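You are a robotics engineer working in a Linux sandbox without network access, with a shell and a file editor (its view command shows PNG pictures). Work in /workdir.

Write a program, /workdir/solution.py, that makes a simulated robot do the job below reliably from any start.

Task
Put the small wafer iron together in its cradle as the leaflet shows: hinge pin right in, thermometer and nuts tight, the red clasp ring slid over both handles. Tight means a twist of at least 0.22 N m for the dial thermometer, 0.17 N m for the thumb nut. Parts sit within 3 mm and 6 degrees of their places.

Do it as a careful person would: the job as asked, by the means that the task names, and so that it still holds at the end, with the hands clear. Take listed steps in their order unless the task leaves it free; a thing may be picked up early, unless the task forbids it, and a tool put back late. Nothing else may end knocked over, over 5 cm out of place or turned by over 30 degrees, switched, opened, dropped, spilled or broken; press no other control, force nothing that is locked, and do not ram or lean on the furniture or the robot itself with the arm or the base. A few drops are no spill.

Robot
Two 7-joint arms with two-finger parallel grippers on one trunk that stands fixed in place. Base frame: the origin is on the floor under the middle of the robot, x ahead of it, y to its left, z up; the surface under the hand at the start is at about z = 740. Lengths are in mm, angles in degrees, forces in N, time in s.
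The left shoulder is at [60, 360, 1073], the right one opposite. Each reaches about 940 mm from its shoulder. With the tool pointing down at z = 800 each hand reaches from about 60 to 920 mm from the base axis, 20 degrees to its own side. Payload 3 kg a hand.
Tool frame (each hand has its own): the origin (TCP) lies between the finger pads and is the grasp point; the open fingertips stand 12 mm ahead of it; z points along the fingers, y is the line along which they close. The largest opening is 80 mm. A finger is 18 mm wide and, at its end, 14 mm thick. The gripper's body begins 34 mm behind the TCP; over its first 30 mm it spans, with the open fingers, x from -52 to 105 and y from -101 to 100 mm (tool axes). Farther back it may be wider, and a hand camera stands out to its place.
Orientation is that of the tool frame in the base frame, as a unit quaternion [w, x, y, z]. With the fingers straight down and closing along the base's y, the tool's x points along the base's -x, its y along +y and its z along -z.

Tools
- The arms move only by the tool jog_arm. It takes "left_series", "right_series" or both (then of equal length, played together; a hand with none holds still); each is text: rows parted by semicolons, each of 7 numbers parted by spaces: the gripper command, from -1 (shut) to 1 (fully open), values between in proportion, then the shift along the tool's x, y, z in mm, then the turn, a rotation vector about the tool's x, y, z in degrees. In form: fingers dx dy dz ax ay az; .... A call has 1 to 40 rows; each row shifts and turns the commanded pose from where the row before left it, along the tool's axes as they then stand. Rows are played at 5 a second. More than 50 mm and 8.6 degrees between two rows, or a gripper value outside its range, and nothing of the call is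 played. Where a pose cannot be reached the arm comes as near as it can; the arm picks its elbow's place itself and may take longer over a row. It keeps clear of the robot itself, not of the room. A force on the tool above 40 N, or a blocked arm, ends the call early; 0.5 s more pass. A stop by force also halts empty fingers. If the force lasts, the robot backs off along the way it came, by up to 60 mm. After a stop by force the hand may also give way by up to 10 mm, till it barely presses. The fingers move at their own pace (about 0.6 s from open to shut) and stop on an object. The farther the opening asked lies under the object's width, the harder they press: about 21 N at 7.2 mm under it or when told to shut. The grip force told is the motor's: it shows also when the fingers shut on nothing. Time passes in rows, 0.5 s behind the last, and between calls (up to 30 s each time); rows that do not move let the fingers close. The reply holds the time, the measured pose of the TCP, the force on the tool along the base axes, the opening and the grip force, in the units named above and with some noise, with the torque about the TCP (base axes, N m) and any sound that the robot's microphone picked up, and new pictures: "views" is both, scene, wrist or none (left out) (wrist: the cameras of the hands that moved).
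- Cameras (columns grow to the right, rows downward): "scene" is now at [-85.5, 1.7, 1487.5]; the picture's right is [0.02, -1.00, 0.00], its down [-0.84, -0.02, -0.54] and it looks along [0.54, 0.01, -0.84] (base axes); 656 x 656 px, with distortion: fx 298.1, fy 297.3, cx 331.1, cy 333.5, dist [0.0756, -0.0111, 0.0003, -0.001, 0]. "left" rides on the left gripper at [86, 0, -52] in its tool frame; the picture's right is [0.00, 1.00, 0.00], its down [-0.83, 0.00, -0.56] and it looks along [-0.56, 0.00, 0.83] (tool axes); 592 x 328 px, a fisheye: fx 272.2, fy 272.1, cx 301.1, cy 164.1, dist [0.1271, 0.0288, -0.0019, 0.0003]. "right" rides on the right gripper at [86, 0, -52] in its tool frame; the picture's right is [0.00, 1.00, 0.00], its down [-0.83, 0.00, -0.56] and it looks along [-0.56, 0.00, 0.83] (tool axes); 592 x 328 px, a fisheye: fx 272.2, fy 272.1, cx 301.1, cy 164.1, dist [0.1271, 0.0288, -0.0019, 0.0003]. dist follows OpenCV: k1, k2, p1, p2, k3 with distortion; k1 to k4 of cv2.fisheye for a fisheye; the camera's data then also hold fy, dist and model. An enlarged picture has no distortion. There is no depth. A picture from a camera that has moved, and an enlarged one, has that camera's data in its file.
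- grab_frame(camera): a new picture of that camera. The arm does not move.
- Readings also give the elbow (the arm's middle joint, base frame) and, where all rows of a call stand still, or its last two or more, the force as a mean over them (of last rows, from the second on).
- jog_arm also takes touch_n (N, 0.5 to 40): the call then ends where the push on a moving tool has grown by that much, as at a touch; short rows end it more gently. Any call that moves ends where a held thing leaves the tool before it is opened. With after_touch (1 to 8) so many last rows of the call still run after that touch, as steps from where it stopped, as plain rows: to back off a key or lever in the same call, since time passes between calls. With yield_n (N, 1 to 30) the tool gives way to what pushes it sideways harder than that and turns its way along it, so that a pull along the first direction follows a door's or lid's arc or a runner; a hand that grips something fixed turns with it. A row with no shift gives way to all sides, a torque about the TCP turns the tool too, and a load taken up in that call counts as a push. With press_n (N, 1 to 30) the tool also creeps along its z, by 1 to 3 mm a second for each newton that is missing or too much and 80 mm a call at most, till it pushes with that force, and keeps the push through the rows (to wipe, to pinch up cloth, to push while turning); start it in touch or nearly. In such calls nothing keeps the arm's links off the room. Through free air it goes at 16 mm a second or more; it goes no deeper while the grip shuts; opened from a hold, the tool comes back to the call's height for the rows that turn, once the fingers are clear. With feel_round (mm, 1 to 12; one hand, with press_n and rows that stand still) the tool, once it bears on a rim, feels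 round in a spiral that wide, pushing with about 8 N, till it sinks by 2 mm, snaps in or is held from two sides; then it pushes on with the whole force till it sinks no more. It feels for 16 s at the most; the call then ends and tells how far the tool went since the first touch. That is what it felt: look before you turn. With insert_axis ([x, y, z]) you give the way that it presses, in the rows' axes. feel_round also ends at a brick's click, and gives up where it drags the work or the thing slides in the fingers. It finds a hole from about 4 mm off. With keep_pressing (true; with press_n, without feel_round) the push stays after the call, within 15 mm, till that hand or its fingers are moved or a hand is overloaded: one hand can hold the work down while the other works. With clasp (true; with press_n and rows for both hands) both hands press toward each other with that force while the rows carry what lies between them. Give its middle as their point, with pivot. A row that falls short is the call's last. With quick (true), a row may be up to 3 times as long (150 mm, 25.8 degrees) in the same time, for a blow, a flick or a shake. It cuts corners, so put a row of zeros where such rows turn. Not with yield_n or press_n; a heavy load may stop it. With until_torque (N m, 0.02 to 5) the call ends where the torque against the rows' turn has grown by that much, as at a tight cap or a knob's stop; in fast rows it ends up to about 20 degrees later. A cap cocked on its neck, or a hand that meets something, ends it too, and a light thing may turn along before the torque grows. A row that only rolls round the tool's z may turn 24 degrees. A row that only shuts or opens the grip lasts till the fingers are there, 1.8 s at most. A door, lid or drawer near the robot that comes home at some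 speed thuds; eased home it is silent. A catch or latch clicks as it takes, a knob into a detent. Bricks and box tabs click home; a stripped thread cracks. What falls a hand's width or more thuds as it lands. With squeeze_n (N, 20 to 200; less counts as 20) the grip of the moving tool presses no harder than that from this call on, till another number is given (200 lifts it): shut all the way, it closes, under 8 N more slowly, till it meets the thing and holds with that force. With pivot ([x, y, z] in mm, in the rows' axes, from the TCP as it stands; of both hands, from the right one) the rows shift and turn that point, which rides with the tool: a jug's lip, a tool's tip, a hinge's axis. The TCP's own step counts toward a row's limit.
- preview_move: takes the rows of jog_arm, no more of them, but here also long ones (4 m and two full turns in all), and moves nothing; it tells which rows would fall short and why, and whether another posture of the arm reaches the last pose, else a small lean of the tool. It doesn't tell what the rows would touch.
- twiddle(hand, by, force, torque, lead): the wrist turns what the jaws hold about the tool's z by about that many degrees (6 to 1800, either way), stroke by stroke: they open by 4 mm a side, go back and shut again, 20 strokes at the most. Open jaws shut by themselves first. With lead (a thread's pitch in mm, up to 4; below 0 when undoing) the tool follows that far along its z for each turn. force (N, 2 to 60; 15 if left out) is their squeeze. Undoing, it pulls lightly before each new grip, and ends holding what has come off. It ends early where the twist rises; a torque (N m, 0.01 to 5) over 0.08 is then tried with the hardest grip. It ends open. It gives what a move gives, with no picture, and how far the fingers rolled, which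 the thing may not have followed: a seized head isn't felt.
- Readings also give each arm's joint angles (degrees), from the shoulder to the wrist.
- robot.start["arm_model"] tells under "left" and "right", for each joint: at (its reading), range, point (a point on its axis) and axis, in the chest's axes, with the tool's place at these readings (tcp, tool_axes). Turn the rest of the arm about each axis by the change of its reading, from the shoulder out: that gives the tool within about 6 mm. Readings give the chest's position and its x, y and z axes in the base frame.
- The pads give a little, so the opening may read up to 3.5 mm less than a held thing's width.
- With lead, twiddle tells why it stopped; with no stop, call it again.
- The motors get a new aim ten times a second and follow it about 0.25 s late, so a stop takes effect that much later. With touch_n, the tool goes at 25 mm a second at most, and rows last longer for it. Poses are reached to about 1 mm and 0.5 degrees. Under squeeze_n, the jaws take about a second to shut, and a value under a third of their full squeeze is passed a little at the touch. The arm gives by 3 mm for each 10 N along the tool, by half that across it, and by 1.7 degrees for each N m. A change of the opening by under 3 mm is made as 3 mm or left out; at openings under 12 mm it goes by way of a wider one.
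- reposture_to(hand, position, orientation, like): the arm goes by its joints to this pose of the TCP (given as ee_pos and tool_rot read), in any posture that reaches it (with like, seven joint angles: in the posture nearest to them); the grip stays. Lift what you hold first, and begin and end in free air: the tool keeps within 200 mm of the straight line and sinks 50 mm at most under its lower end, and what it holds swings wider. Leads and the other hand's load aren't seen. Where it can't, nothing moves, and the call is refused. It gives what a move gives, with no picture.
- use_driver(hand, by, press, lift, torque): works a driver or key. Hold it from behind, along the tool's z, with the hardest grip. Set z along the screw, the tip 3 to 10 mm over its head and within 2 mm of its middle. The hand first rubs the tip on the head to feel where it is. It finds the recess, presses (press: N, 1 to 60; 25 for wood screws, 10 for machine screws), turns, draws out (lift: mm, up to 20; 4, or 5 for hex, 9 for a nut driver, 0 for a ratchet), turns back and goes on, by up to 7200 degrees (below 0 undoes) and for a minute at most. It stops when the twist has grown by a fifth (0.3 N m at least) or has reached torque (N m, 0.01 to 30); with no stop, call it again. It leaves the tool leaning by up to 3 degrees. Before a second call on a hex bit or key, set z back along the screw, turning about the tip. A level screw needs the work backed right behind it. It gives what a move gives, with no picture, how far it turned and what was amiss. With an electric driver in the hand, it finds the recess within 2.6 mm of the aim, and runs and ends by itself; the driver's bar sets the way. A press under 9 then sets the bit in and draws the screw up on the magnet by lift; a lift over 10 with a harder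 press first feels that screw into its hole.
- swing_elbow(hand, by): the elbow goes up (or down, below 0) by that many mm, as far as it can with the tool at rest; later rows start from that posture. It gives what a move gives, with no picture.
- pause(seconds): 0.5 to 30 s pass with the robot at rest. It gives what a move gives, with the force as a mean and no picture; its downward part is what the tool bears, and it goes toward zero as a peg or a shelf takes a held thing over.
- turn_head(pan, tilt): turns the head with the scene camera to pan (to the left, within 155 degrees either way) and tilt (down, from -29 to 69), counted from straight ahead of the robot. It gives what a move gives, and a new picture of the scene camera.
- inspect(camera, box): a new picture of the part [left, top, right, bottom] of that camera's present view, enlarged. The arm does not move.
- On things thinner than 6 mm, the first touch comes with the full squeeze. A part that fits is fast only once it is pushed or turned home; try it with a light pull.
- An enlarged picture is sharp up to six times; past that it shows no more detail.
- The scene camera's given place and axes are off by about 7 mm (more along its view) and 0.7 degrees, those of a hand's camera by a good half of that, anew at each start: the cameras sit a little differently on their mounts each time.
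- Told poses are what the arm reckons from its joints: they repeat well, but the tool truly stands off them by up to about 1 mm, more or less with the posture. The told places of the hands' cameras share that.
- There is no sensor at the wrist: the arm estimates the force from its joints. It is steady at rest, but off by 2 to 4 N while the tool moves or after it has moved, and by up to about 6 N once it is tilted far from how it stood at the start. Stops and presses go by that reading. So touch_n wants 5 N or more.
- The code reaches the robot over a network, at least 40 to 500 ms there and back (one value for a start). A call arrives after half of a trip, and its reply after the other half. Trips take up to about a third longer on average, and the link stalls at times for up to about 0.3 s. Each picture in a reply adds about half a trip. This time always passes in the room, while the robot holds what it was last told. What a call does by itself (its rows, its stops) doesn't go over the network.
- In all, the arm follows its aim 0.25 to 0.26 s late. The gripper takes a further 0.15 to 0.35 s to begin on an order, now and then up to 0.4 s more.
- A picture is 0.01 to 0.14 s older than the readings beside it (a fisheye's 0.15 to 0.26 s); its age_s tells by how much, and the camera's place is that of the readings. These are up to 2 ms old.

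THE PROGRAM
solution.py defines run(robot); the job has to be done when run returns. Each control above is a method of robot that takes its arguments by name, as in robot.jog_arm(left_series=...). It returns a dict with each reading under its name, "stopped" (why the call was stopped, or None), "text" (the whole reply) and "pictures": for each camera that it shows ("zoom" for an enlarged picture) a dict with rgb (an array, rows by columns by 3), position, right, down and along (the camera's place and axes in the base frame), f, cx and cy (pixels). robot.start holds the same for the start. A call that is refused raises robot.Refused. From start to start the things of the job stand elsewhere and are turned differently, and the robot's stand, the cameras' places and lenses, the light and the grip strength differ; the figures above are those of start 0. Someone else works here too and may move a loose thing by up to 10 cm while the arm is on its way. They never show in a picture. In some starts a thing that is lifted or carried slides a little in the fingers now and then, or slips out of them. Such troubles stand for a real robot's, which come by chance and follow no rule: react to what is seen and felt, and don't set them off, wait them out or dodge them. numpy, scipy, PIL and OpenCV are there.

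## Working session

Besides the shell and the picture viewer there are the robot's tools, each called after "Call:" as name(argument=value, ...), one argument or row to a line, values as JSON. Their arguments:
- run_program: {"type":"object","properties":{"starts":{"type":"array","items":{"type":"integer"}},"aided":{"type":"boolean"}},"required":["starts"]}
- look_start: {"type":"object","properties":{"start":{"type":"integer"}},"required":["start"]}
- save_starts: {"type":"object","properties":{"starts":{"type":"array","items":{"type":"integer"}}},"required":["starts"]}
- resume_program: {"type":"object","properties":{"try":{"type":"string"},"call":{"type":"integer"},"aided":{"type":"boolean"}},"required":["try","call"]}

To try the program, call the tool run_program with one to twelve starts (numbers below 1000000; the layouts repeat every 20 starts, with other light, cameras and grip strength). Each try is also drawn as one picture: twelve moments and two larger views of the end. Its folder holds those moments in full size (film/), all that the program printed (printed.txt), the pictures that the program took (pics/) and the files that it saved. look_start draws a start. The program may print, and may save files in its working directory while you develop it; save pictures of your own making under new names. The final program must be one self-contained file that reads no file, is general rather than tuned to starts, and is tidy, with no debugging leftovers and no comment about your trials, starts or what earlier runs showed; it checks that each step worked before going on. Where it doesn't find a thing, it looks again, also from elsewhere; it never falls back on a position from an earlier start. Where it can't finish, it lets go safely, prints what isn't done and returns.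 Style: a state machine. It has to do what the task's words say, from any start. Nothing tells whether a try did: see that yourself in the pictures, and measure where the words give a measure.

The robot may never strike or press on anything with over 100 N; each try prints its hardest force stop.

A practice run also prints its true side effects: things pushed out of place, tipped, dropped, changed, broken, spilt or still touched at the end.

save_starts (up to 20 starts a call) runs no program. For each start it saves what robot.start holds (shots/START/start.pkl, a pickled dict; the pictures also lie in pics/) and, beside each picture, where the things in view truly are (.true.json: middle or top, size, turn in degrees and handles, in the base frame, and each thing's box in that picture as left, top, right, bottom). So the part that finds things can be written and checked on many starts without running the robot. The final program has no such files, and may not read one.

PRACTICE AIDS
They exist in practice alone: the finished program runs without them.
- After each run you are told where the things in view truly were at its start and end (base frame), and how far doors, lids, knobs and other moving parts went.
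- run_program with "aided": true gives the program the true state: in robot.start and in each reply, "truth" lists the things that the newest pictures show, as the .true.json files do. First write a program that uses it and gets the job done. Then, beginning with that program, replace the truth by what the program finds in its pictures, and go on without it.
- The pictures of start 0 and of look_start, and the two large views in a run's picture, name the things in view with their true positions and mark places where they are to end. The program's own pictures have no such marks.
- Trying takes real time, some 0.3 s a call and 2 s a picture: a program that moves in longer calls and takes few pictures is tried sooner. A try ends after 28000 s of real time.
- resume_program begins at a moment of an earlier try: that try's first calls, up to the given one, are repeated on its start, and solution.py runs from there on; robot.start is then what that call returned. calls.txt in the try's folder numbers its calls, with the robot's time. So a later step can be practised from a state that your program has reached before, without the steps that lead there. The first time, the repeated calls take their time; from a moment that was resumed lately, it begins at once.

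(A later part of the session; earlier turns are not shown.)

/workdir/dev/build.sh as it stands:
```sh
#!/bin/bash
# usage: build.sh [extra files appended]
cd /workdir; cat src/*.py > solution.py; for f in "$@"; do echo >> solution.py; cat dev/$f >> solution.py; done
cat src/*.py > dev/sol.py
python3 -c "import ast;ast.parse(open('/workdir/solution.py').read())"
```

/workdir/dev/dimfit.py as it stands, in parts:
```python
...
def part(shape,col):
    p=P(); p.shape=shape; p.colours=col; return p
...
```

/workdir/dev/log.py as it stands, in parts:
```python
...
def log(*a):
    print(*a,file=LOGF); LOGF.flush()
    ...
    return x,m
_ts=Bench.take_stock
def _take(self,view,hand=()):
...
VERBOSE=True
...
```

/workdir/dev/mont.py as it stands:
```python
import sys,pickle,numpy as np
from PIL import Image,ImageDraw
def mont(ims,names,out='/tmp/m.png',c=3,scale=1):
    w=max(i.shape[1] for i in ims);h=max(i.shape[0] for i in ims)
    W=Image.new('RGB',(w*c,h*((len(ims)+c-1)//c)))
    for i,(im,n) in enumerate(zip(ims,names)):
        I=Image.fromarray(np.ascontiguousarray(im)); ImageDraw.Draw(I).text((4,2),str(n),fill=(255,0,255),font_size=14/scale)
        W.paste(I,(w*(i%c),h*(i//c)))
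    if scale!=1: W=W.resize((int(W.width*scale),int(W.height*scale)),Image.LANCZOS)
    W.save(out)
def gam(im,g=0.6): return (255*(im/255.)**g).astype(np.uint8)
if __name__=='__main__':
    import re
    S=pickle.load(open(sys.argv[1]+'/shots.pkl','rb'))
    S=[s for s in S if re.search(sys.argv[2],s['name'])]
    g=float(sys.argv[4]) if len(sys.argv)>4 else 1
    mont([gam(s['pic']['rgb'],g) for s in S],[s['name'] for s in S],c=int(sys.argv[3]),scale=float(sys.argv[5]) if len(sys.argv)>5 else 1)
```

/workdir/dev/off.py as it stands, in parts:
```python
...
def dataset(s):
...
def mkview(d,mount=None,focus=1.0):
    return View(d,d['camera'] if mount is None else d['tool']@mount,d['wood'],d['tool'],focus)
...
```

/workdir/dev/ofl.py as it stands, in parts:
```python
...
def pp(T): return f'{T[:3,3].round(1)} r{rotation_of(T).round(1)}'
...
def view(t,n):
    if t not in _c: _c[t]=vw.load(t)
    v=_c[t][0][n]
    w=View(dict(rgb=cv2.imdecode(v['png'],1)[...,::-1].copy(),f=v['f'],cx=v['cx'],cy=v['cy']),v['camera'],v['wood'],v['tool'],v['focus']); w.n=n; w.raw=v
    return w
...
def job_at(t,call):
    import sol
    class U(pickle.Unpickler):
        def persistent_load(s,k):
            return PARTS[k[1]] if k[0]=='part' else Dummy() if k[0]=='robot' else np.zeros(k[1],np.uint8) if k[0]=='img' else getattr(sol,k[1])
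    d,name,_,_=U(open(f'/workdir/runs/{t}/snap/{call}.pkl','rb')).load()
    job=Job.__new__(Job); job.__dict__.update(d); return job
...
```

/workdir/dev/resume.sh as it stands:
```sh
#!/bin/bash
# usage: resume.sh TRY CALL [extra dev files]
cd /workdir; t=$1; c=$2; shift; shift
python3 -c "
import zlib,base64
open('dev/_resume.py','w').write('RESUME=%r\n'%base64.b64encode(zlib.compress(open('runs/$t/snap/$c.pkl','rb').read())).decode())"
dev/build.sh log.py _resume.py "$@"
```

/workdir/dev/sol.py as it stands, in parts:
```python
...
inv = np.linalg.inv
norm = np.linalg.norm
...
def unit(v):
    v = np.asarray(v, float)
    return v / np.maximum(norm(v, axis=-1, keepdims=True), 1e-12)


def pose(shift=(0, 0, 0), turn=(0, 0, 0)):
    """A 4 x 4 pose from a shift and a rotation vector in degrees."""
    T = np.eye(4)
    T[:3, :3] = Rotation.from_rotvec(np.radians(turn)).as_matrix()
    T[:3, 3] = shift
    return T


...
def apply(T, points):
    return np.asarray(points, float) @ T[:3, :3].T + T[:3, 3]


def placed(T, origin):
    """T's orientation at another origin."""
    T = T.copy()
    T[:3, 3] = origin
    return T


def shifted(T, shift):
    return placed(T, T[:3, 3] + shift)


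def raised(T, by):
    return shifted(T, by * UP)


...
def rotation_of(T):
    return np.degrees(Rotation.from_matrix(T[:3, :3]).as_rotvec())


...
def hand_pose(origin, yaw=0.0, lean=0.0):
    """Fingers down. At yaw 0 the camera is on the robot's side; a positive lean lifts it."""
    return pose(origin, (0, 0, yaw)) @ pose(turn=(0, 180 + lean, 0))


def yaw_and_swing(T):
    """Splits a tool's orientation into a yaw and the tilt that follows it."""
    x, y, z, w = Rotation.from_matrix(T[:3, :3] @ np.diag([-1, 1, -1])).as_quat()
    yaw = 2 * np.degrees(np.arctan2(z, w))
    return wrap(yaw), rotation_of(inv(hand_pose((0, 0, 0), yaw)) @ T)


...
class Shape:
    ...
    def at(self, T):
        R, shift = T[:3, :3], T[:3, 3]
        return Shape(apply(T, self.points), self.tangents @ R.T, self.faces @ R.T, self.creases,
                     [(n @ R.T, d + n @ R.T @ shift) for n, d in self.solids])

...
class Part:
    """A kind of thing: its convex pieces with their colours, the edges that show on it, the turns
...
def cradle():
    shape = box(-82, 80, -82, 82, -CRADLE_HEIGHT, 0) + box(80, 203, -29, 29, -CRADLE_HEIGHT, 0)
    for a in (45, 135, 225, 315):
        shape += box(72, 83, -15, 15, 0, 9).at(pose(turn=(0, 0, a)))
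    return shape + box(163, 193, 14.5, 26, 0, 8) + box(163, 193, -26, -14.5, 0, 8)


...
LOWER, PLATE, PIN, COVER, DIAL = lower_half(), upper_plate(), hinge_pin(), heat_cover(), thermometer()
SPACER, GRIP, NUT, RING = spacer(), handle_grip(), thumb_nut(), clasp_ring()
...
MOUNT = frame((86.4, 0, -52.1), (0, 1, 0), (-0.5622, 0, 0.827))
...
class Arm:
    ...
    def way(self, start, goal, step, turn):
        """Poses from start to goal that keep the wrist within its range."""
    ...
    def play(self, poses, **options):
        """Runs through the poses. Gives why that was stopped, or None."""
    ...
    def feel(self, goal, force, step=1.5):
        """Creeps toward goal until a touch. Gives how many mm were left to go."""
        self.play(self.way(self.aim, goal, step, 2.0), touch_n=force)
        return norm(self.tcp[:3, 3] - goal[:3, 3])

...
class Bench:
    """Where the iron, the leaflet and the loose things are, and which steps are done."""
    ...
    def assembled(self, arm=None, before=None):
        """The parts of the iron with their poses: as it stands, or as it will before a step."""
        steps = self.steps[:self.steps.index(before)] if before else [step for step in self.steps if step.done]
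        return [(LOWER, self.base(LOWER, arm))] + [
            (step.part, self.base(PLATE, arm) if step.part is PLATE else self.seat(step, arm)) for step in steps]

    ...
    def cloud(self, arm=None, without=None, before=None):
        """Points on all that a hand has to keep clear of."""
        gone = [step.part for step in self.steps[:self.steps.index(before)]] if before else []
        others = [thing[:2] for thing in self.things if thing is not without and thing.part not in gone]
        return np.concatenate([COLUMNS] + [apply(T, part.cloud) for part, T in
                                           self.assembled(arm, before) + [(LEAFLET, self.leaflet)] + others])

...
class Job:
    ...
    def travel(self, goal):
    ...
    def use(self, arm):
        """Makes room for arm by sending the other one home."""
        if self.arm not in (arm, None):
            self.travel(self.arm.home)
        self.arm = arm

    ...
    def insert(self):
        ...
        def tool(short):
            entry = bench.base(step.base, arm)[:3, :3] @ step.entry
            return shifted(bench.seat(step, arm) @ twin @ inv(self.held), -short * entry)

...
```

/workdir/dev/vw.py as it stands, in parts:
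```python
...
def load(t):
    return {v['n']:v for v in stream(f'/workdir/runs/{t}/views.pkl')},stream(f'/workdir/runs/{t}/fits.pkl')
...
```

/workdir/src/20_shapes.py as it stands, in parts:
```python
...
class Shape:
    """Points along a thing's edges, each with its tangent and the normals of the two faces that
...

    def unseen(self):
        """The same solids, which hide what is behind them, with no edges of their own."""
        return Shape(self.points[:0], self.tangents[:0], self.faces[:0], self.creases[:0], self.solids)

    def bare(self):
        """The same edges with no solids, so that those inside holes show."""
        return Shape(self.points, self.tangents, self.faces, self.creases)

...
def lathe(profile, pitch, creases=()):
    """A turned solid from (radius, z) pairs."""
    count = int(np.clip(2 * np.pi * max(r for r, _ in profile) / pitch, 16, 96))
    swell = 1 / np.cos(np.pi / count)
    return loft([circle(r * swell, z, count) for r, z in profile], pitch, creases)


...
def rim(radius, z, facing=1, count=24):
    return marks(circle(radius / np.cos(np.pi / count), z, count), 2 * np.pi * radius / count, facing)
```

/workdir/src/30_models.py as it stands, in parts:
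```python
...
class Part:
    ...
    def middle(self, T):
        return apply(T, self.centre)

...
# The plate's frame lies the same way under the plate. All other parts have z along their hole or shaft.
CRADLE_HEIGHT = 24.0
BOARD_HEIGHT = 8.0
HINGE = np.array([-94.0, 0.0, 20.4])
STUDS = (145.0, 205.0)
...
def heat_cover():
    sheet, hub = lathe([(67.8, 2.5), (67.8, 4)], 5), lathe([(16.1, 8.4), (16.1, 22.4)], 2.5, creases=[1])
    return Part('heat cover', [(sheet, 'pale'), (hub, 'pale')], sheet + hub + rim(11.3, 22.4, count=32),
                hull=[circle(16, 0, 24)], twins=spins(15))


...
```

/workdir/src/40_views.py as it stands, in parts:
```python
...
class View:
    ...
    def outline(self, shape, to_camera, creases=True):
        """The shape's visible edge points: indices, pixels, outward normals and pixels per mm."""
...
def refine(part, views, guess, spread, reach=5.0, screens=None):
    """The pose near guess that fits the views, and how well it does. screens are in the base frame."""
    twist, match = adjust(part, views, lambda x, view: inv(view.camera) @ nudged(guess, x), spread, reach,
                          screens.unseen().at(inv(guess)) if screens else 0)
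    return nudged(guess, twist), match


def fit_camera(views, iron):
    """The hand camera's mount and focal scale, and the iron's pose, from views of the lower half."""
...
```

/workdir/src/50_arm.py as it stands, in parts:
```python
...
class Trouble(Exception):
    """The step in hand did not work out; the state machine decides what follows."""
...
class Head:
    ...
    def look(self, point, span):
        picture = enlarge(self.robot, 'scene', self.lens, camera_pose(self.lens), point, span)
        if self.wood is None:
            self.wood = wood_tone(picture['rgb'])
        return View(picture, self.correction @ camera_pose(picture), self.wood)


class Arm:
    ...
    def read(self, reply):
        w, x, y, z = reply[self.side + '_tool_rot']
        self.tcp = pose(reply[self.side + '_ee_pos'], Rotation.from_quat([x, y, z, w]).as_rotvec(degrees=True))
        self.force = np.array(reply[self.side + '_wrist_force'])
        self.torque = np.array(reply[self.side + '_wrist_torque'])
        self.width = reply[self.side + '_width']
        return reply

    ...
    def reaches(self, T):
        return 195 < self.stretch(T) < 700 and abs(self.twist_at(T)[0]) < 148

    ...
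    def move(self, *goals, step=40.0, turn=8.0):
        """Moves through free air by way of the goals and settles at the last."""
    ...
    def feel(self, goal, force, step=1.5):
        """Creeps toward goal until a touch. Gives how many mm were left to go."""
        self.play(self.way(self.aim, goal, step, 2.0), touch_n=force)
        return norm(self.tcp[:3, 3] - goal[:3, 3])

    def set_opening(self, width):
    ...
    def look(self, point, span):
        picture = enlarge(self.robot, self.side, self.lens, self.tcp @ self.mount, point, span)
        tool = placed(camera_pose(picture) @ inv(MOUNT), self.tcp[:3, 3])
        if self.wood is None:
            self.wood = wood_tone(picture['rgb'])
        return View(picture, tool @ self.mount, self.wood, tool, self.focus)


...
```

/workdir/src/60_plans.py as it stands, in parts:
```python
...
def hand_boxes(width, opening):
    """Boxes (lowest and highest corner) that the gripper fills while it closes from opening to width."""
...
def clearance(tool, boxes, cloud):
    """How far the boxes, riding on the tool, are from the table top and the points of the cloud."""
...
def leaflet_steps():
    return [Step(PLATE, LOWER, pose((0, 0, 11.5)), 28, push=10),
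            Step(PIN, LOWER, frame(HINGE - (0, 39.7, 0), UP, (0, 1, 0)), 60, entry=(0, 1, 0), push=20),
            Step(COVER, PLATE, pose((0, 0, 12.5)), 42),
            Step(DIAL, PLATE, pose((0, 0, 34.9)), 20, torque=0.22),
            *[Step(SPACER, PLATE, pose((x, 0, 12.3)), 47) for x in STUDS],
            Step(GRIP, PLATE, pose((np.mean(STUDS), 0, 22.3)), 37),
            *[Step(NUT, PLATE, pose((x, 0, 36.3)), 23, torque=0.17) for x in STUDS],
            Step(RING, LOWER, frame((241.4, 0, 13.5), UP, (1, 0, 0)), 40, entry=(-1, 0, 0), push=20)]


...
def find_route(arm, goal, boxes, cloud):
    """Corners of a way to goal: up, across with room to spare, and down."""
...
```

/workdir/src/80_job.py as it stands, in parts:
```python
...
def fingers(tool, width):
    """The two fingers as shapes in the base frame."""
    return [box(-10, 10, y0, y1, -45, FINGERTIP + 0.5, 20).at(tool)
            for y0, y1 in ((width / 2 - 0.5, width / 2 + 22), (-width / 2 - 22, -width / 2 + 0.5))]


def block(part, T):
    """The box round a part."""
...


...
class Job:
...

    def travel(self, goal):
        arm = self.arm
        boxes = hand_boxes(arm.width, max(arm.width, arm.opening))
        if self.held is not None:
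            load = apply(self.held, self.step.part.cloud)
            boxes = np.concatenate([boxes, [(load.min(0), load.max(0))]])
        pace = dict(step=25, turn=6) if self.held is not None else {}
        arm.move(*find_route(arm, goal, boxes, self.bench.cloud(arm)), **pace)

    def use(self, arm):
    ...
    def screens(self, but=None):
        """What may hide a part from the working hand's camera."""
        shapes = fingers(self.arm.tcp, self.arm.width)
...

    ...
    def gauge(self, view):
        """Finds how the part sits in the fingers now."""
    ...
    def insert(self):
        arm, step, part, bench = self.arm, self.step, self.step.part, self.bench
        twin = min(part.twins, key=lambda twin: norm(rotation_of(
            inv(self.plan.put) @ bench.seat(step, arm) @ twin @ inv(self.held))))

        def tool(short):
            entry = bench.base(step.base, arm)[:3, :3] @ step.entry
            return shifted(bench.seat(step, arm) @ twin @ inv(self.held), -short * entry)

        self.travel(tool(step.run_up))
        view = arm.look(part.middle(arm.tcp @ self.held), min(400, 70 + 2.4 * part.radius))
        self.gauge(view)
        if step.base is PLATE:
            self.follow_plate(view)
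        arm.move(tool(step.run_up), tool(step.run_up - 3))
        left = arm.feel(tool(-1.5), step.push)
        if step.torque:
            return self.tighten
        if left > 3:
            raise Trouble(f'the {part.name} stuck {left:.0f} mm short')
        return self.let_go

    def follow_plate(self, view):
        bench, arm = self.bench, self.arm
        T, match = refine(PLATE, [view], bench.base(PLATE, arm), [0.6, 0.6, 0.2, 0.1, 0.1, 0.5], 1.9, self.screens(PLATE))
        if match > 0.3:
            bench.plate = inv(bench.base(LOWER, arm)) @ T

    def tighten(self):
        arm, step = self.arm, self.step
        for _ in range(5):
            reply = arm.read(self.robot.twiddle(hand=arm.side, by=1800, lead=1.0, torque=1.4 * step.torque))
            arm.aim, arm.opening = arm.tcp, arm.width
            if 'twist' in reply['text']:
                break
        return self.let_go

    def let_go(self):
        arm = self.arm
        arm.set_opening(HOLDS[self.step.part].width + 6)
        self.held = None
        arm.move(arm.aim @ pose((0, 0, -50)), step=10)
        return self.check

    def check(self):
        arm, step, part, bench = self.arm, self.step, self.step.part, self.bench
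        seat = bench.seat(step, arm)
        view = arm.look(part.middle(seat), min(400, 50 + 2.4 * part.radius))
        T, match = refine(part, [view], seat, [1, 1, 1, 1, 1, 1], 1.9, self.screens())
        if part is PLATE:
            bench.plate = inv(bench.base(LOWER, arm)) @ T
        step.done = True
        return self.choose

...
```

View /tmp/m.png

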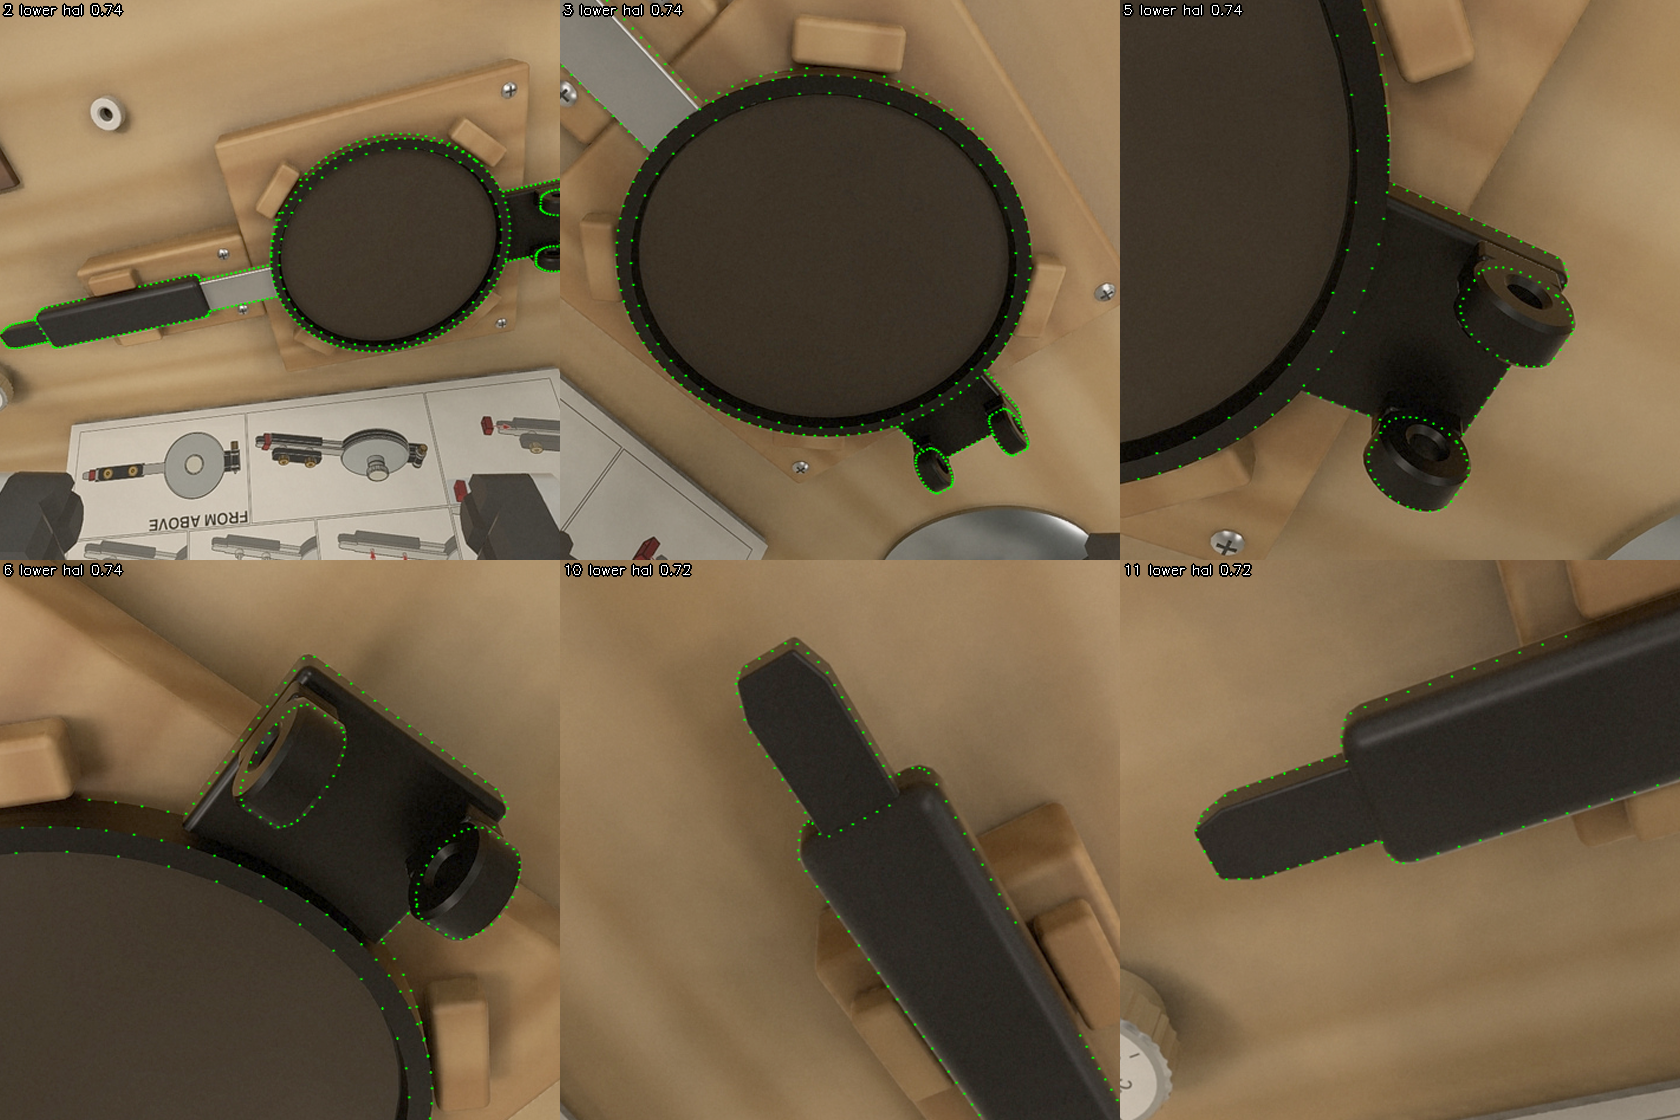

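```bash
cd /workdir; cat > /tmp/t.py <<'E'
import sys; sys.path.insert(0,'/workdir/dev')
from off import *
C=pickle.load(open('/workdir/dev/cal.pkl','rb'))
names={'upper baking plate':PLATE,'heat cover':COVER,'handle grip':GRIP,'hinge pin':PIN,'dial thermometer':DIAL,'thumb nut':NUT,'heat spacer':SPACER}
for s in (22,28,31,34,35):
    D=dataset(s)
    if s==22: print([k for k in D])
    for h in 'lr':
        m,f,I=C[s,h]
        vs=[mkview(D[k]) for k in D if k[:2]=='c'+h and len(k)==3]
        if s==22: print([(v.tool[:3,3].round(),np.round(yaw_and_swing(v.tool)[1])) for v in vs])
        m2,f2,I2,mt=fit_camera(vs,placed(I,(*I[:2,3],764)))
        print(s,h,len(vs),(inv(MOUNT)@m)[:3,3],round(f,4),I[2,3].round(2),'|',(inv(MOUNT)@m2)[:3,3],round(f2,4),I2[2,3].round(2),round(mt,2))
E
python3 /tmp/t.py
```

```text
['wide', 'sr', 'sl', 'cl0', 'cl1', 'cl2', 'cl3', 'cl4', 'upper baking plate0', 'heat cover0', 'cr0', 'cr1', 'cr2', 'cr3', 'cr4', 'hinge pin0', 'hinge pin0z', 'dial thermometer0', 'dial thermometer0z', 'heat spacer0', 'heat spacer0z', 'handle grip0', 'thumb nut0', 'thumb nut0z', 'thumb nut1', 'thumb nut1z', 'clasp ring0', 'clasp ring0z', 'truth']
[(array([552., -34., 993.]), array([ 0., -0., -0.])), (array([576.,   7., 913.]), array([ 0.,  0., -0.])), (array([587.,  48., 912.]), array([ 0.,  0., -0.])), (array([570., 100., 826.]), array([-0., -0.,  0.])), (array([630.,  14., 907.]), array([-0., -0.,  0.]))]
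22 l 5 [ 2.13  2.53 -1.89] 1.002 763.95 | [ 2.16  2.49 -1.92] 1.0022 763.95 0.79
[(array([553., -54., 994.]), array([ 0., -0., -0.])), (array([588.,   3., 913.]), array([0., 0., 0.])), (array([577.,  44., 913.]), array([-0.,  0.,  0.])), (array([ 570., -209.,  826.]), array([ 0.,  0., -0.])), (array([631.,  36., 907.]), array([-0.,  0.,  0.]))]
22 r 5 [-1.42  0.15 12.39] 0.9966 764.1 | [-1.37  0.16 12.38] 0.9967 764.1 0.75
28 l 5 [ 2.42 -3.5   5.16] 1.0046 764.11 | [ 2.45 -3.55  5.18] 1.0044 764.11 0.78
28 r 5 [-1.03 -4.66 -1.15] 1.001 764.07 | [-1.05 -4.74 -1.16] 1.001 764.07 0.71
31 l 3 [-3.17 -0.2  -2.73] 1.0001 763.98 | [-3.17 -0.24 -2.72] 1.0 763.98 0.75
31 r 4 [ 4.71  3.19 -1.05] 0.9942 763.94 | [ 4.75  3.17 -0.97] 0.9939 763.94 0.73
34 l 5 [-1.5  -0.37  0.78] 0.9993 764.01 | [-1.47 -0.37  0.77] 0.9993 764.01 0.78
34 r 5 [ 3.82 -2.43 11.08] 0.9972 764.13 | [ 3.84 -2.43 11.07] 0.9974 764.13 0.76
35 l 5 [ 0.   -0.98  2.16] 0.9994 764.05 | [ 0.03 -1.02  2.16] 0.9993 764.05 0.77
35 r 5 [ 0.98 -0.19 -1.3 ] 0.9965 764.0 | [ 1.02 -0.2  -1.34] 0.9968 764.0 0.75
```

```bash
cd /workdir; cat > /tmp/t.py <<'E'
import sys; sys.path.insert(0,'/workdir/dev')
from ofl import *
for t in ('010_start20','010_start35'):
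    job=job_at(t,27)
    for arm,ns in zip(job.arms,([2,3,4,5,6],[7,8,9,10,11])):
        vs=[view(t,n) for n in ns]
        for v in vs: v.camera=v.tool@arm.mount; v.eye=v.camera[:3,3]; v.f=v.raw['f']*arm.focus
        I=job.bench.iron[arm]
        print(t,arm.side,pp(I))
        for name,sub,sh in (('disc',vs[1:3],None),('end',vs[3:5],None),('0+3',[vs[0],vs[3]],None)):
            T,m=refine(LOWER,sub,I,[3,3,3,0.01,0.01,0.3],1.9); print('   ',name,(T-I)[:3,3],round(m,2))
        for k,(s,c) in enumerate(LOWER.pieces):
            P=Part('x',[(s,c)]); scr=sum(o for o,_ in LOWER.pieces if o is not s).at(I)+cradle().at(I)
            T,m=refine(P,vs,I,[1,1,1,0.01,0.01,0.01],1.5,scr); print('      piece',k,(T-I)[:3,3],round(m,2))
E
python3 /tmp/t.py
```

```text
010_start20 left [591.9  75.1 764.1] r[  0.    0.  -90.2]
    disc [0.  0.  0.2] 0.75
    end [ 0.19  0.08 -0.25] 0.65
    0+3 [-0.09 -0.11 -0.02] 0.75
      piece 0 [ 0.15 -0.   -0.31] 0.69
      piece 1 [-0.    0.04  0.18] 0.86
      piece 2 [-0.05  0.08 -0.31] 0.8
      piece 3 [ 0.26 -0.31 -0.32] 0.52
      piece 4 [ 0.28 -0.32 -0.35] 0.6
      piece 5 [ 0.11  0.41 -0.34] 0.98
      piece 6 [-0.04  0.67 -0.41] 0.88
010_start20 right [591.8  75.2 764. ] r[ -0.   -0.  -89.9]
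    disc [-0.01 -0.09  0.11] 0.7
    end [ 0.37  0.1  -0.19] 0.7
    0+3 [ 0.17  0.32 -0.9 ] 0.79
      piece 0 [-0.01  0.    0.4 ] 0.76
      piece 1 [-0.02 -0.02  0.12] 0.86
      piece 2 [-0.24 -0.16 -0.07] 0.89
      piece 3 [-0.14 -0.3  -0.64] 0.67
      piece 4 [ 0.09 -0.4  -0.46] 0.76
      piece 5 [-0.18  0.07 -0.21] 0.66
      piece 6 [-0.08  0.27 -0.32] 0.67
010_start35 left [641.9  25.2 764. ] r[  0.    0.  -89.8]
    disc [-0.03 -0.27  0.04] 0.79
    end [0.08 0.2  0.  ] 0.66
    0+3 [ 0.14  0.19 -0.1 ] 0.77
      piece 0 [ 0.05  0.   -0.08] 0.64
      piece 1 [-0.03 -0.07  0.14] 0.81
      piece 2 [ 0.05  0.18 -0.28] 0.8
      piece 3 [ 0.2  -0.12 -0.24] 0.48
      piece 4 [ 0.24 -0.17 -0.27] 0.55
      piece 5 [ 0.17  0.16 -0.19] 1.0
      piece 6 [-0.3   0.54  0.25] 0.88
010_start35 right [642.2  25.  764. ] r[ -0.   -0.  -89.9]
    disc [-0.02 -0.04  0.1 ] 0.71
    end [0.98 0.12 0.3 ] 0.65
    0+3 [-0.03  0.16 -0.42] 0.79
      piece 0 [-0.09 -0.    0.09] 0.68
      piece 1 [-0.03 -0.06  0.12] 0.88
      piece 2 [-0.07  0.04 -0.31] 0.9
      piece 3 [ 0.06 -0.17 -0.7 ] 0.68
      piece 4 [ 0.26 -0.22 -0.3 ] 0.68
      piece 5 [-0.41  0.12  0.23] 0.63
      piece 6 [ 0.35  0.37 -0.53] 0.63
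```

```bash
cd /workdir; cat > dev/h1.py <<'E'
def HOOK(job,state):
    job.use(job.arms[1]); arm=job.arm
    rng=np.random.default_rng(1)
    def e(T): return str((arm.tcp[:3,3]-T[:3,3]).round(1))
    global VERBOSE; VERBOSE=False
    for k,(p,yaw) in enumerate([((592,-70,880),75),((592,75,880),90),((592,-130,880),0),((476,-250,800),45),((650,-300,800),-30)]):
        T=hand_pose(p,yaw)
        job.travel(raised(T,12)@pose((-10,0,0)))
        out=['A']
        arm.play(arm.way(arm.aim,raised(T,8),10,5)+[raised(T,z) for z in (5,2,0,0)]); out.append(e(T))
        for i in range(4):
            arm.aim=placed(arm.aim,arm.tcp[:3,3]); arm.play([T,T]); out.append(e(T))
        out.append('down')
        for z in (2,4,6,10,20):
            arm.feel(raised(T,-z),8,1); out.append(e(raised(T,-z)))
        log(*out)
        out=['B']
        for i in range(4):
            off=arm.tcp[:3,3]-arm.aim[:3,3]
            arm.aim=shifted(arm.aim,off*(i>0)); arm.play([raised(T,z) for z in (6,6,4,2,0,0)]); out.append(e(T))
        out.append('down')
        for z in (2,4,6,10,20):
            arm.feel(raised(T,-z),8,1); out.append(e(raised(T,-z)))
        log(*out)
    return None
E
dev/resume.sh 014_start20 96 h1.py
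```

```text
(no output)
```

Call:
resume_program(
  try="014_start20",
  call=96,
)

```text
start 20: the program ran to its end; ended at 415 s after 101 calls; force stops 0; side effects: none; picture: runs/015_start20/film.png
truly, at the start (base frame, mm): upper baking plate middle [404.0, 263.0, 766.0], turned 86.0 degrees; hinge pin middle [424.0, -180.0, 756.0], turned -90.0 degrees; heat cover middle [663.0, 319.0, 751.0], turned -4.0 degrees; handle grip middle [588.0, -387.0, 747.0], turned 124.0 degrees; clasp ring middle [447.0, -456.0, 754.0], turned 149.0 degrees; heat spacer middle [364.0, -48.0, 745.0], turned -113.0 degrees; heat spacer middle [477.0, -66.0, 745.0], turned -14.0 degrees; dial thermometer middle [643.0, -254.0, 752.0], turned 140.0 degrees; thumb nut middle [457.0, -250.0, 754.0], turned -90.0 degrees; thumb nut middle [414.0, -399.0, 746.0], turned 157.0 degrees; small iron lower half middle [592.0, -5.0, 779.0], turned -90.0 degrees; iron parts board middle [427.0, -245.0, 746.0], turned -90.0 degrees; leaflet middle [823.0, -14.0, 873.0], turned -95.0 degrees
truly, at the end (base frame, mm): upper baking plate middle [590.0, -7.0, 801.0], turned -90.0 degrees; hinge pin middle [586.0, 169.0, 784.0], turned -90.0 degrees; heat cover middle [591.0, 76.0, 799.0], turned -36.0 degrees; handle grip middle [529.0, -457.0, 747.0], turned 121.0 degrees; clasp ring middle [447.0, -456.0, 754.0], turned 149.0 degrees; heat spacer middle [364.0, -48.0, 745.0], turned -113.0 degrees; heat spacer middle [477.0, -66.0, 745.0], turned -14.0 degrees; dial thermometer middle [643.0, -254.0, 752.0], turned 140.0 degrees; thumb nut middle [457.0, -250.0, 754.0], turned -90.0 degrees; thumb nut middle [414.0, -399.0, 746.0], turned 157.0 degrees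; iron parts board middle [427.0, -245.0, 746.0], turned -90.0 degrees; gas knob middle [371.0, 635.0, 768.0], turned -90.0 degrees; burner cup middle [467.0, 605.0, 766.0], turned -90.0 degrees; burner cap middle [412.0, 535.0, 748.0], turned -90.0 degrees; knob rest middle [377.0, 635.0, 746.0], turned -90.0 degrees; pan support middle [542.0, 577.0, 775.0], turned -90.0 degrees
truly, parts that move: take-home box lid flap turns from 90 (shut) to 0 (open) degrees: 0 at the start, 0 to 0 on the way, 0 at the end; take-home box left lid wing turns from 90 (shut) to 0 (open) degrees: 0 at the start, 0 to 0 on the way, 0 at the end; take-home box lid turns from 90 (shut) to 0 (open) degrees: 0 at the start, 0 to 0 on the way, 0 at the end
```

```bash
cd /workdir; grep -E "^(A|B|Trace|!!)" runs/015_start20/log.txt | sed 's/  */ /g'
```

```text
A [ 0.3 -0.6 0.6] [0.2 0.6 0.5] [-0.7 0.4 -0.6] [ 0.4 -0.6 -0.3] [0.1 0.4 0.7] down [0.2 0.6 0. ] [ 0.3 0.4 -0.1] [0.3 0.5 0.6] [0.4 0.5 0.3] [-0.1 0.1 0.8]
B [-0.4 0.2 0.2] [ 0.1 -0.2 0.2] [ 0.1 -0.2 -0.1] [0. 0. 0.6] down [ 0.2 0.1 -0.2] [0.2 0. 0.5] [ 0.3 -0.1 0.4] [0.5 0.1 0.4] [ 0.4 -0.1 -0.3]
A [ 0.2 -0.2 0.7] [ 0. -0.3 -0.4] [-1.3 0.7 -0.4] [ 0.6 -0.1 0. ] [0.5 0. 0. ] down [ 0.3 -0.3 0.3] [ 0. -0.3 0. ] [ 0.4 -0.3 -0.2] [ 0.2 -0.7 0.4] [ 0.4 -0.3 0.6]
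B [ 0.1 -0.1 0.4] [-0.1 -0.1 -0.2] [ 0. -0.1 0.2] [ 0.1 -0.1 -0.2] down [ 0.4 -0.2 -0.4] [ 0.4 -0.1 0.4] [ 0.3 -0.2 0.1] [ 0.5 -0.2 0. ] [ 0.8 -0.2 0.3]
A [-0.6 0.4 0.1] [-0.6 0.4 0.2] [ 0.7 -0.7 0.4] [ 0.4 0.7 -0.9] [-0.6 -0.6 0.2] down [-0.4 -0.7 0.9] [-0.4 -0.6 0.5] [-0.4 -0.8 0.1] [-0.3 -0.7 0.7] [-0.1 -0.7 0.1]
B [-0.1 -0.2 0.3] [-0.2 -0.4 -0.1] [-0.3 0.6 0.4] [-0.2 -0.4 -0.7] down [ 0.3 -0.4 0.2] [-0.2 -0.3 -0.2] [ 0. -0.3 -0.3] [ 0.4 -0.4 -0.1] [ 0.6 -0.6 -0.1]
A [0.4 0.1 0.7] [-0.4 0.2 -0.3] [ 0.1 0.1 -0.4] [ 0.1 0.1 -0.3] [0.4 0.3 0.8] down [0.1 0.2 0.4] [ 0.1 -0.1 0. ] [0.2 0. 0.9] [0.1 0. 0.6] [ 0. -0.2 0.8]
B [0. 0. 0.9] [ 0. -0.1 -0.2] [0.2 0. 0.3] [ 0.1 0. -0.3] down [-0.2 0. -0.9] [ 0.1 -0.3 -0.4] [-0.2 0.1 -0.8] [ 0. -0.1 0. ] [ 0.2 -0.1 -0.3]
A [ 0. -0.2 0.7] [ 0.1 -0.3 0. ] [ 0.1 -0.3 0. ] [0.2 0.8 0. ] [ 0.1 -0.2 -0.1] down [ 0.2 -0.2 -0.4] [ 0.3 -0.1 0.2] [ 0. -0.1 -0.2] [ 0. -0.2 -0.2] [-0.2 0. -0.7]
B [ 0. -0.4 0. ] [ 0. -0.2 -0.2] [-0.1 0.8 -0.5] [-0.1 -0.5 0.5] down [ 0. -0.4 0.5] [ 0.1 -0.4 1.2] [-0.1 -0.2 0.7] [ 0.1 -0.3 0.3] [ 0.1 -0.3 0.3]
```

```bash
cd /workdir; python3 - <<'E'
p='src/20_shapes.py'; s=open(p).read()
s=s.replace('''    def unseen(self):
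        """The same solids, which hide what is behind them, with no edges of their own."""
        return Shape(self.points[:0], self.tangents[:0], self.faces[:0], self.creases[:0], self.solids)
''','''    def around(self, point, distance):
        """The same solids with only those edges that lie within distance of point."""
        kept = norm(self.points - point, axis=1) < distance
        return Shape(self.points[kept], self.tangents[kept], self.faces[kept], self.creases[kept], self.solids)

    def unseen(self):
        """The same solids, which hide what is behind them, with no edges of their own."""
        return self.around(0, 0)
''')
open(p,'w').write(s)
p='src/30_models.py'; s=open(p).read()
s=s.replace("CRADLE_HEIGHT = 24.0","CRADLE_HEIGHT = 24.7").replace("HINGE = np.array([-94.0, 0.0, 20.4])","HINGE = np.array([-94.0, 0.0, 19.9])")
s=s.replace("lathe([(16.1, 8.4), (16.1, 22.4)], 2.5, creases=[1])\n    return Part('heat cover', [(sheet, 'pale'), (hub, 'pale')], sheet + hub + rim(11.3, 22.4, count=32),",
"lathe([(16.1, 8.4), (16.1, 20.8)], 2.5)\n    mouth = lathe([(16.1, 8.4), (16.1, 22.4)], 2.5, creases=[1]).bare() + rim(11.3, 22.4, count=32)\n    return Part('heat cover', [(sheet, 'pale'), (hub, 'pale')], sheet + hub.unseen() + mouth,")
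open(p,'w').write(s)
p='src/60_plans.py'; s=open(p).read()
s=s.replace("pose((0, 0, 11.5))","pose((0, 0, 10.7))").replace("(241.4, 0, 13.5)","(241.4, 0, 12.9)")
open(p,'w').write(s)
p='src/50_arm.py'; s=open(p).read()
s=s.replace('''        self.play(self.way(self.aim, goal, step, 2.0), touch_n=force)
        return norm(self.tcp[:3, 3] - goal[:3, 3])
''','''        along = unit(goal[:3, 3] - self.aim[:3, 3])
        stopped = self.play(self.way(self.aim, goal, step, 2.0), touch_n=force)
        left = (goal[:3, 3] - self.tcp[:3, 3]) @ along
        if stopped and 'line' in stopped:
            self.aim = shifted(goal, -left * along)
        return left

    def settle(self, goal, along):
        """Works off what friction leaves of the way to goal, across a direction."""
        for _ in range(5):
            miss = self.tcp[:3, 3] - goal[:3, 3]
            if norm(np.cross(miss, along)) < 0.35:
                break
            self.aim = shifted(goal, 0.7 * (miss - (miss @ along) * along))
            self.play([shifted(goal, -2 * along), goal, goal])
        self.aim = goal
''')
open(p,'w').write(s)
p='src/80_job.py'; s=open(p).read()
a=s.index("        self.travel(tool(step.run_up))\n"); b=s.index("    def let_go")
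s=s[:a]+'''        entry = bench.base(step.base, arm)[:3, :3] @ step.entry
        self.travel(self.lookout(tool(step.run_up)) if entry[2] < -0.9 else tool(step.run_up))
        self.gauge(arm.look(part.middle(arm.tcp @ self.held), min(400, 40 + 2.4 * part.radius)))
        self.sight()
        arm.move(tool(step.run_up), step=15)
        arm.move(tool(step.run_up - 3))
        arm.settle(tool(step.run_up - 3), entry)
        left = arm.feel(tool(-1.5), step.push)
        if step.torque:
            return self.tighten
        if left > step.run_up / 4:
            arm.play([arm.aim] * 5, press_n=8, feel_round=4, insert_axis=list(entry @ arm.aim[:3, :3]))
            left = arm.feel(tool(-1.5), step.push)
        if left > 3.5:
            raise Trouble(f'the {part.name} stuck {left:.0f} mm short')
        return self.let_go

    def lookout(self, hover):
        """A pose near hover from which the camera sees past the held part to its seat."""
        past = apply(self.held, self.step.part.cloud)[:, 0].max()
        for share in (1, 0.6, 0.3):
            tool = raised(hover, 12) @ pose((-share * past, 0, 0))
            if self.arm.reaches(tool) and clearance(tool, self.boxes(), self.bench.cloud(self.arm)) > 8:
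                return tool
        return hover

    def sight(self):
        """Finds just where the seat is: the iron has play in its cradle, and so has the plate on it."""
        arm, step, bench = self.arm, self.step, self.bench
        iron, seat = bench.base(LOWER, arm), bench.seat(step, arm)
        point = step.part.middle(seat)
        view = arm.look(point, min(300, 90 + 2 * step.part.radius))
        hand = sum(fingers(arm.tcp, arm.width)) + block(step.part, arm.tcp @ self.held)
        parts = [(part, inv(iron) @ T) for part, T in bench.assembled(arm)]
        whole = Part('iron', [(sum(part.edges.at(T) for part, T in parts), 'black')])
        T, match = track(whole, [view], iron, hand)
        if match > 0.4:
            bench.iron[arm] = T
        base = bench.base(step.base, arm)
        mark = Part('mark', [(step.base.edges.around(apply(inv(base), point), step.part.radius + 32), 'black')])
        T, match = refine(mark, [view], base, [0.7, 0.7, 0.1, 0, 0, 0], 1.2, self.screens(step.base))
        if match > 0.4 and step.base is PLATE:
            bench.plate = inv(bench.base(LOWER, arm)) @ T
        elif match > 0.4:
            bench.iron[arm] = T

    def tighten(self):
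        raise Trouble('stop')

'''+s[b:]
s=s.replace('''        arm = self.arm
        boxes = hand_boxes(arm.width, max(arm.width, arm.opening))
        if self.held is not None:
            load = apply(self.held, self.step.part.cloud)
            boxes = np.concatenate([boxes, [(load.min(0), load.max(0))]])
        pace = dict(step=25, turn=6) if self.held is not None else {}
        arm.move(*find_route(arm, goal, boxes, self.bench.cloud(arm)), **pace)
''','''        pace = dict(step=25, turn=6) if self.held is not None else {}
        self.arm.move(*find_route(self.arm, goal, self.boxes(), self.bench.cloud(self.arm)), **pace)
''').replace('''    def travel(self, goal):''','''    def boxes(self):
        """What the working hand fills, with its load."""
        boxes = hand_boxes(self.arm.width, max(self.arm.width, self.arm.opening))
        if self.held is None:
            return boxes
        load = apply(self.held, self.step.part.cloud)
        return np.concatenate([boxes, [(load.min(0), load.max(0))]])

    def travel(self, goal):''')
s=s.replace("""        if part is PLATE:
            bench.plate = inv(bench.base(LOWER, arm)) @ T
""","""        if part is PLATE:
            bench.plate = pose((*(inv(bench.base(LOWER, arm)) @ T)[:2, 3], step.seat[2, 3]))
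""")
open(p,'w').write(s)
p='dev/log.py'; s=open(p).read()
s=s.replace("_ts=Bench.take_stock","""_tr=track
def track(part,views,guess,screens,*a):
    QUIET[0]=1; t=time.process_time(); T,m=_tr(part,views,guess,screens,*a); QUIET[0]=0
    log('    track',[v.n for v in views],(T-guess)[:3,3],rotation_of(T@inv(guess)),round(m,2),f'{time.process_time()-t:.1f}s')
    with open('fits.pkl','ab') as f:
        for v in views: pickle.dump((v.n,part.name,m,v.outline(screens.unseen()+part.edges.at(T),inv(v.camera))[1].astype(np.float32),T),f)
    return T,m
_ts=Bench.take_stock""")
open(p,'w').write(s)
E
dev/build.sh log.py
cat > dev/lg.sh <<'E'
#!/bin/bash
# compact log
grep -v -E "^  #[0-9]+ t=[0-9]+ [lr] n[0-9]+ \[.*[0-9] $" /workdir/runs/$1/log.txt | sed -E 's/ +/ /g; s/\[ /[/g; s/ \]/]/g; s/ \((left|right) hand\)//; s/the force on the tool changed by as much as was asked.*/TOUCH/; s/; the commanded pose is now the measured one//; s/ T \[[^]]*\]//' | cut -c1-${2:-230}
E
chmod +x dev/lg.sh
```

```text
(no output)
```

Call:
run_program(
  starts=[20,27],
)

```text
start 20: the program ran to its end; ended at 259 s after 111 calls; force stops 0; side effects: si dial is still touched; picture: runs/016_start20/film.png
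truly, at the start (base frame, mm): upper baking plate middle [404.0, 263.0, 766.0], turned 86.0 degrees; hinge pin middle [424.0, -180.0, 756.0], turned -90.0 degrees; heat cover middle [663.0, 319.0, 751.0], turned -4.0 degrees; handle grip middle [588.0, -387.0, 747.0], turned 124.0 degrees; clasp ring middle [447.0, -456.0, 754.0], turned 149.0 degrees; heat spacer middle [364.0, -48.0, 745.0], turned -113.0 degrees; heat spacer middle [477.0, -66.0, 745.0], turned -14.0 degrees; dial thermometer middle [643.0, -254.0, 752.0], turned 140.0 degrees; thumb nut middle [457.0, -250.0, 754.0], turned -90.0 degrees; thumb nut middle [414.0, -399.0, 746.0], turned 157.0 degrees; small iron lower half middle [592.0, -5.0, 779.0], turned -90.0 degrees; iron parts board middle [427.0, -245.0, 746.0], turned -90.0 degrees; leaflet middle [823.0, -14.0, 873.0], turned -95.0 degrees
truly, at the end (base frame, mm): upper baking plate middle [594.0, -7.0, 801.0], turned -91.0 degrees; hinge pin middle [589.0, 169.0, 784.0], turned -91.0 degrees; heat cover middle [595.0, 75.0, 799.0], turned -34.0 degrees; handle grip middle [588.0, -387.0, 747.0], turned 124.0 degrees; clasp ring middle [447.0, -456.0, 754.0], turned 149.0 degrees; heat spacer middle [364.0, -48.0, 745.0], turned -113.0 degrees; heat spacer middle [477.0, -66.0, 745.0], turned -14.0 degrees; dial thermometer middle [594.0, 75.0, 826.0], turned 170.0 degrees; thumb nut middle [457.0, -250.0, 754.0], turned -90.0 degrees; thumb nut middle [414.0, -399.0, 746.0], turned 157.0 degrees; small iron lower half middle [592.0, -5.0, 779.0], turned -91.0 degrees; leaflet middle [823.0, -14.0, 873.0], turned -95.0 degrees; burner cup middle [467.0, 605.0, 766.0], turned -90.0 degrees; burner cap middle [412.0, 535.0, 748.0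], turned -90.0 degrees; pan support middle [542.0, 577.0, 775.0], turned -90.0 degrees; pan support middle [582.0, 577.0, 775.0], turned -90.0 degrees
truly, parts that move: take-home box lid flap turns from 90 (shut) to 0 (open) degrees: 0 at the start, 0 to 0 on the way, 0 at the end; take-home box left lid wing turns from 90 (shut) to 0 (open) degrees: 0 at the start, 0 to 0 on the way, 0 at the end; take-home box lid turns from 90 (shut) to 0 (open) degrees: 0 at the start, 0 to 0 on the way, 0 at the end; take-home box left back ear turns from 90 (shut) to 0 (open) degrees: 0 at the start, 0 to 0 on the way, 0 at the end
trouble stop call 111

start 27: the program ran to its end; ended at 164 s after 79 calls; force stops 0; side effects: none; picture: runs/016_start27/film.png
truly, at the start (base frame, mm): upper baking plate middle [542.0, 263.0, 766.0], turned 101.0 degrees; hinge pin middle [563.0, -173.0, 756.0], turned -95.0 degrees; heat cover middle [741.0, 373.0, 751.0], turned -174.0 degrees; handle grip middle [723.0, -335.0, 747.0], turned -68.0 degrees; clasp ring middle [588.0, -422.0, 754.0], turned 125.0 degrees; heat spacer middle [484.0, -259.0, 753.0], turned -162.0 degrees; heat spacer middle [605.0, 8.0, 745.0], turned -14.0 degrees; dial thermometer middle [853.0, -283.0, 752.0], turned -124.0 degrees; thumb nut middle [568.0, -273.0, 754.0], turned 35.0 degrees; thumb nut middle [635.0, -390.0, 746.0], turned -162.0 degrees; iron parts board middle [560.0, -238.0, 746.0], turned -95.0 degrees; small iron lower half middle [742.0, -5.0, 779.0], turned -90.0 degrees
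truly, at the end (base frame, mm): upper baking plate middle [742.0, -7.0, 801.0], turned -91.0 degrees; hinge pin middle [739.0, 169.0, 784.0], turned -91.0 degrees; heat cover middle [824.0, 347.0, 751.0], turned -173.0 degrees; handle grip middle [723.0, -335.0, 747.0], turned -68.0 degrees; clasp ring middle [588.0, -422.0, 754.0], turned 125.0 degrees; heat spacer middle [484.0, -259.0, 753.0], turned -162.0 degrees; heat spacer middle [605.0, 8.0, 745.0], turned -14.0 degrees; dial thermometer middle [853.0, -283.0, 752.0], turned -124.0 degrees; thumb nut middle [568.0, -273.0, 754.0], turned 35.0 degrees; thumb nut middle [635.0, -390.0, 746.0], turned -162.0 degrees; pan support middle [732.0, 577.0, 775.0], turned -90.0 degrees; pan support middle [772.0, 577.0, 775.0], turned -90.0 degrees; support rack middle [752.0, 570.0, 751.0], turned -90.0 degrees; pan support middle [692.0, 577.0, 775.0], turned -90.0 degrees; pan support middle [812.0, 577.0, 775.0], turned -90.0 degrees; burner cap middle [562.0, 535.0, 748.0], turned -90.0 degrees
truly, parts that move: take-home box left lid wing turns from 90 (shut) to 0 (open) degrees: 0 at the start, 0 to 0 on the way, 0 at the end; take-home box lid flap turns from 90 (shut) to 0 (open) degrees: 0 at the start, 0 to 0 on the way, 0 at the end; take-home box left back ear turns from 90 (shut) to 0 (open) degrees: 0 at the start, 0 to 0 on the way, 0 at the end; take-home box lid turns from 90 (shut) to 0 (open) degrees: 0 at the start, 0 to 0 on the way, 0 at the end
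trouble the heat cover has been moved call 79
```

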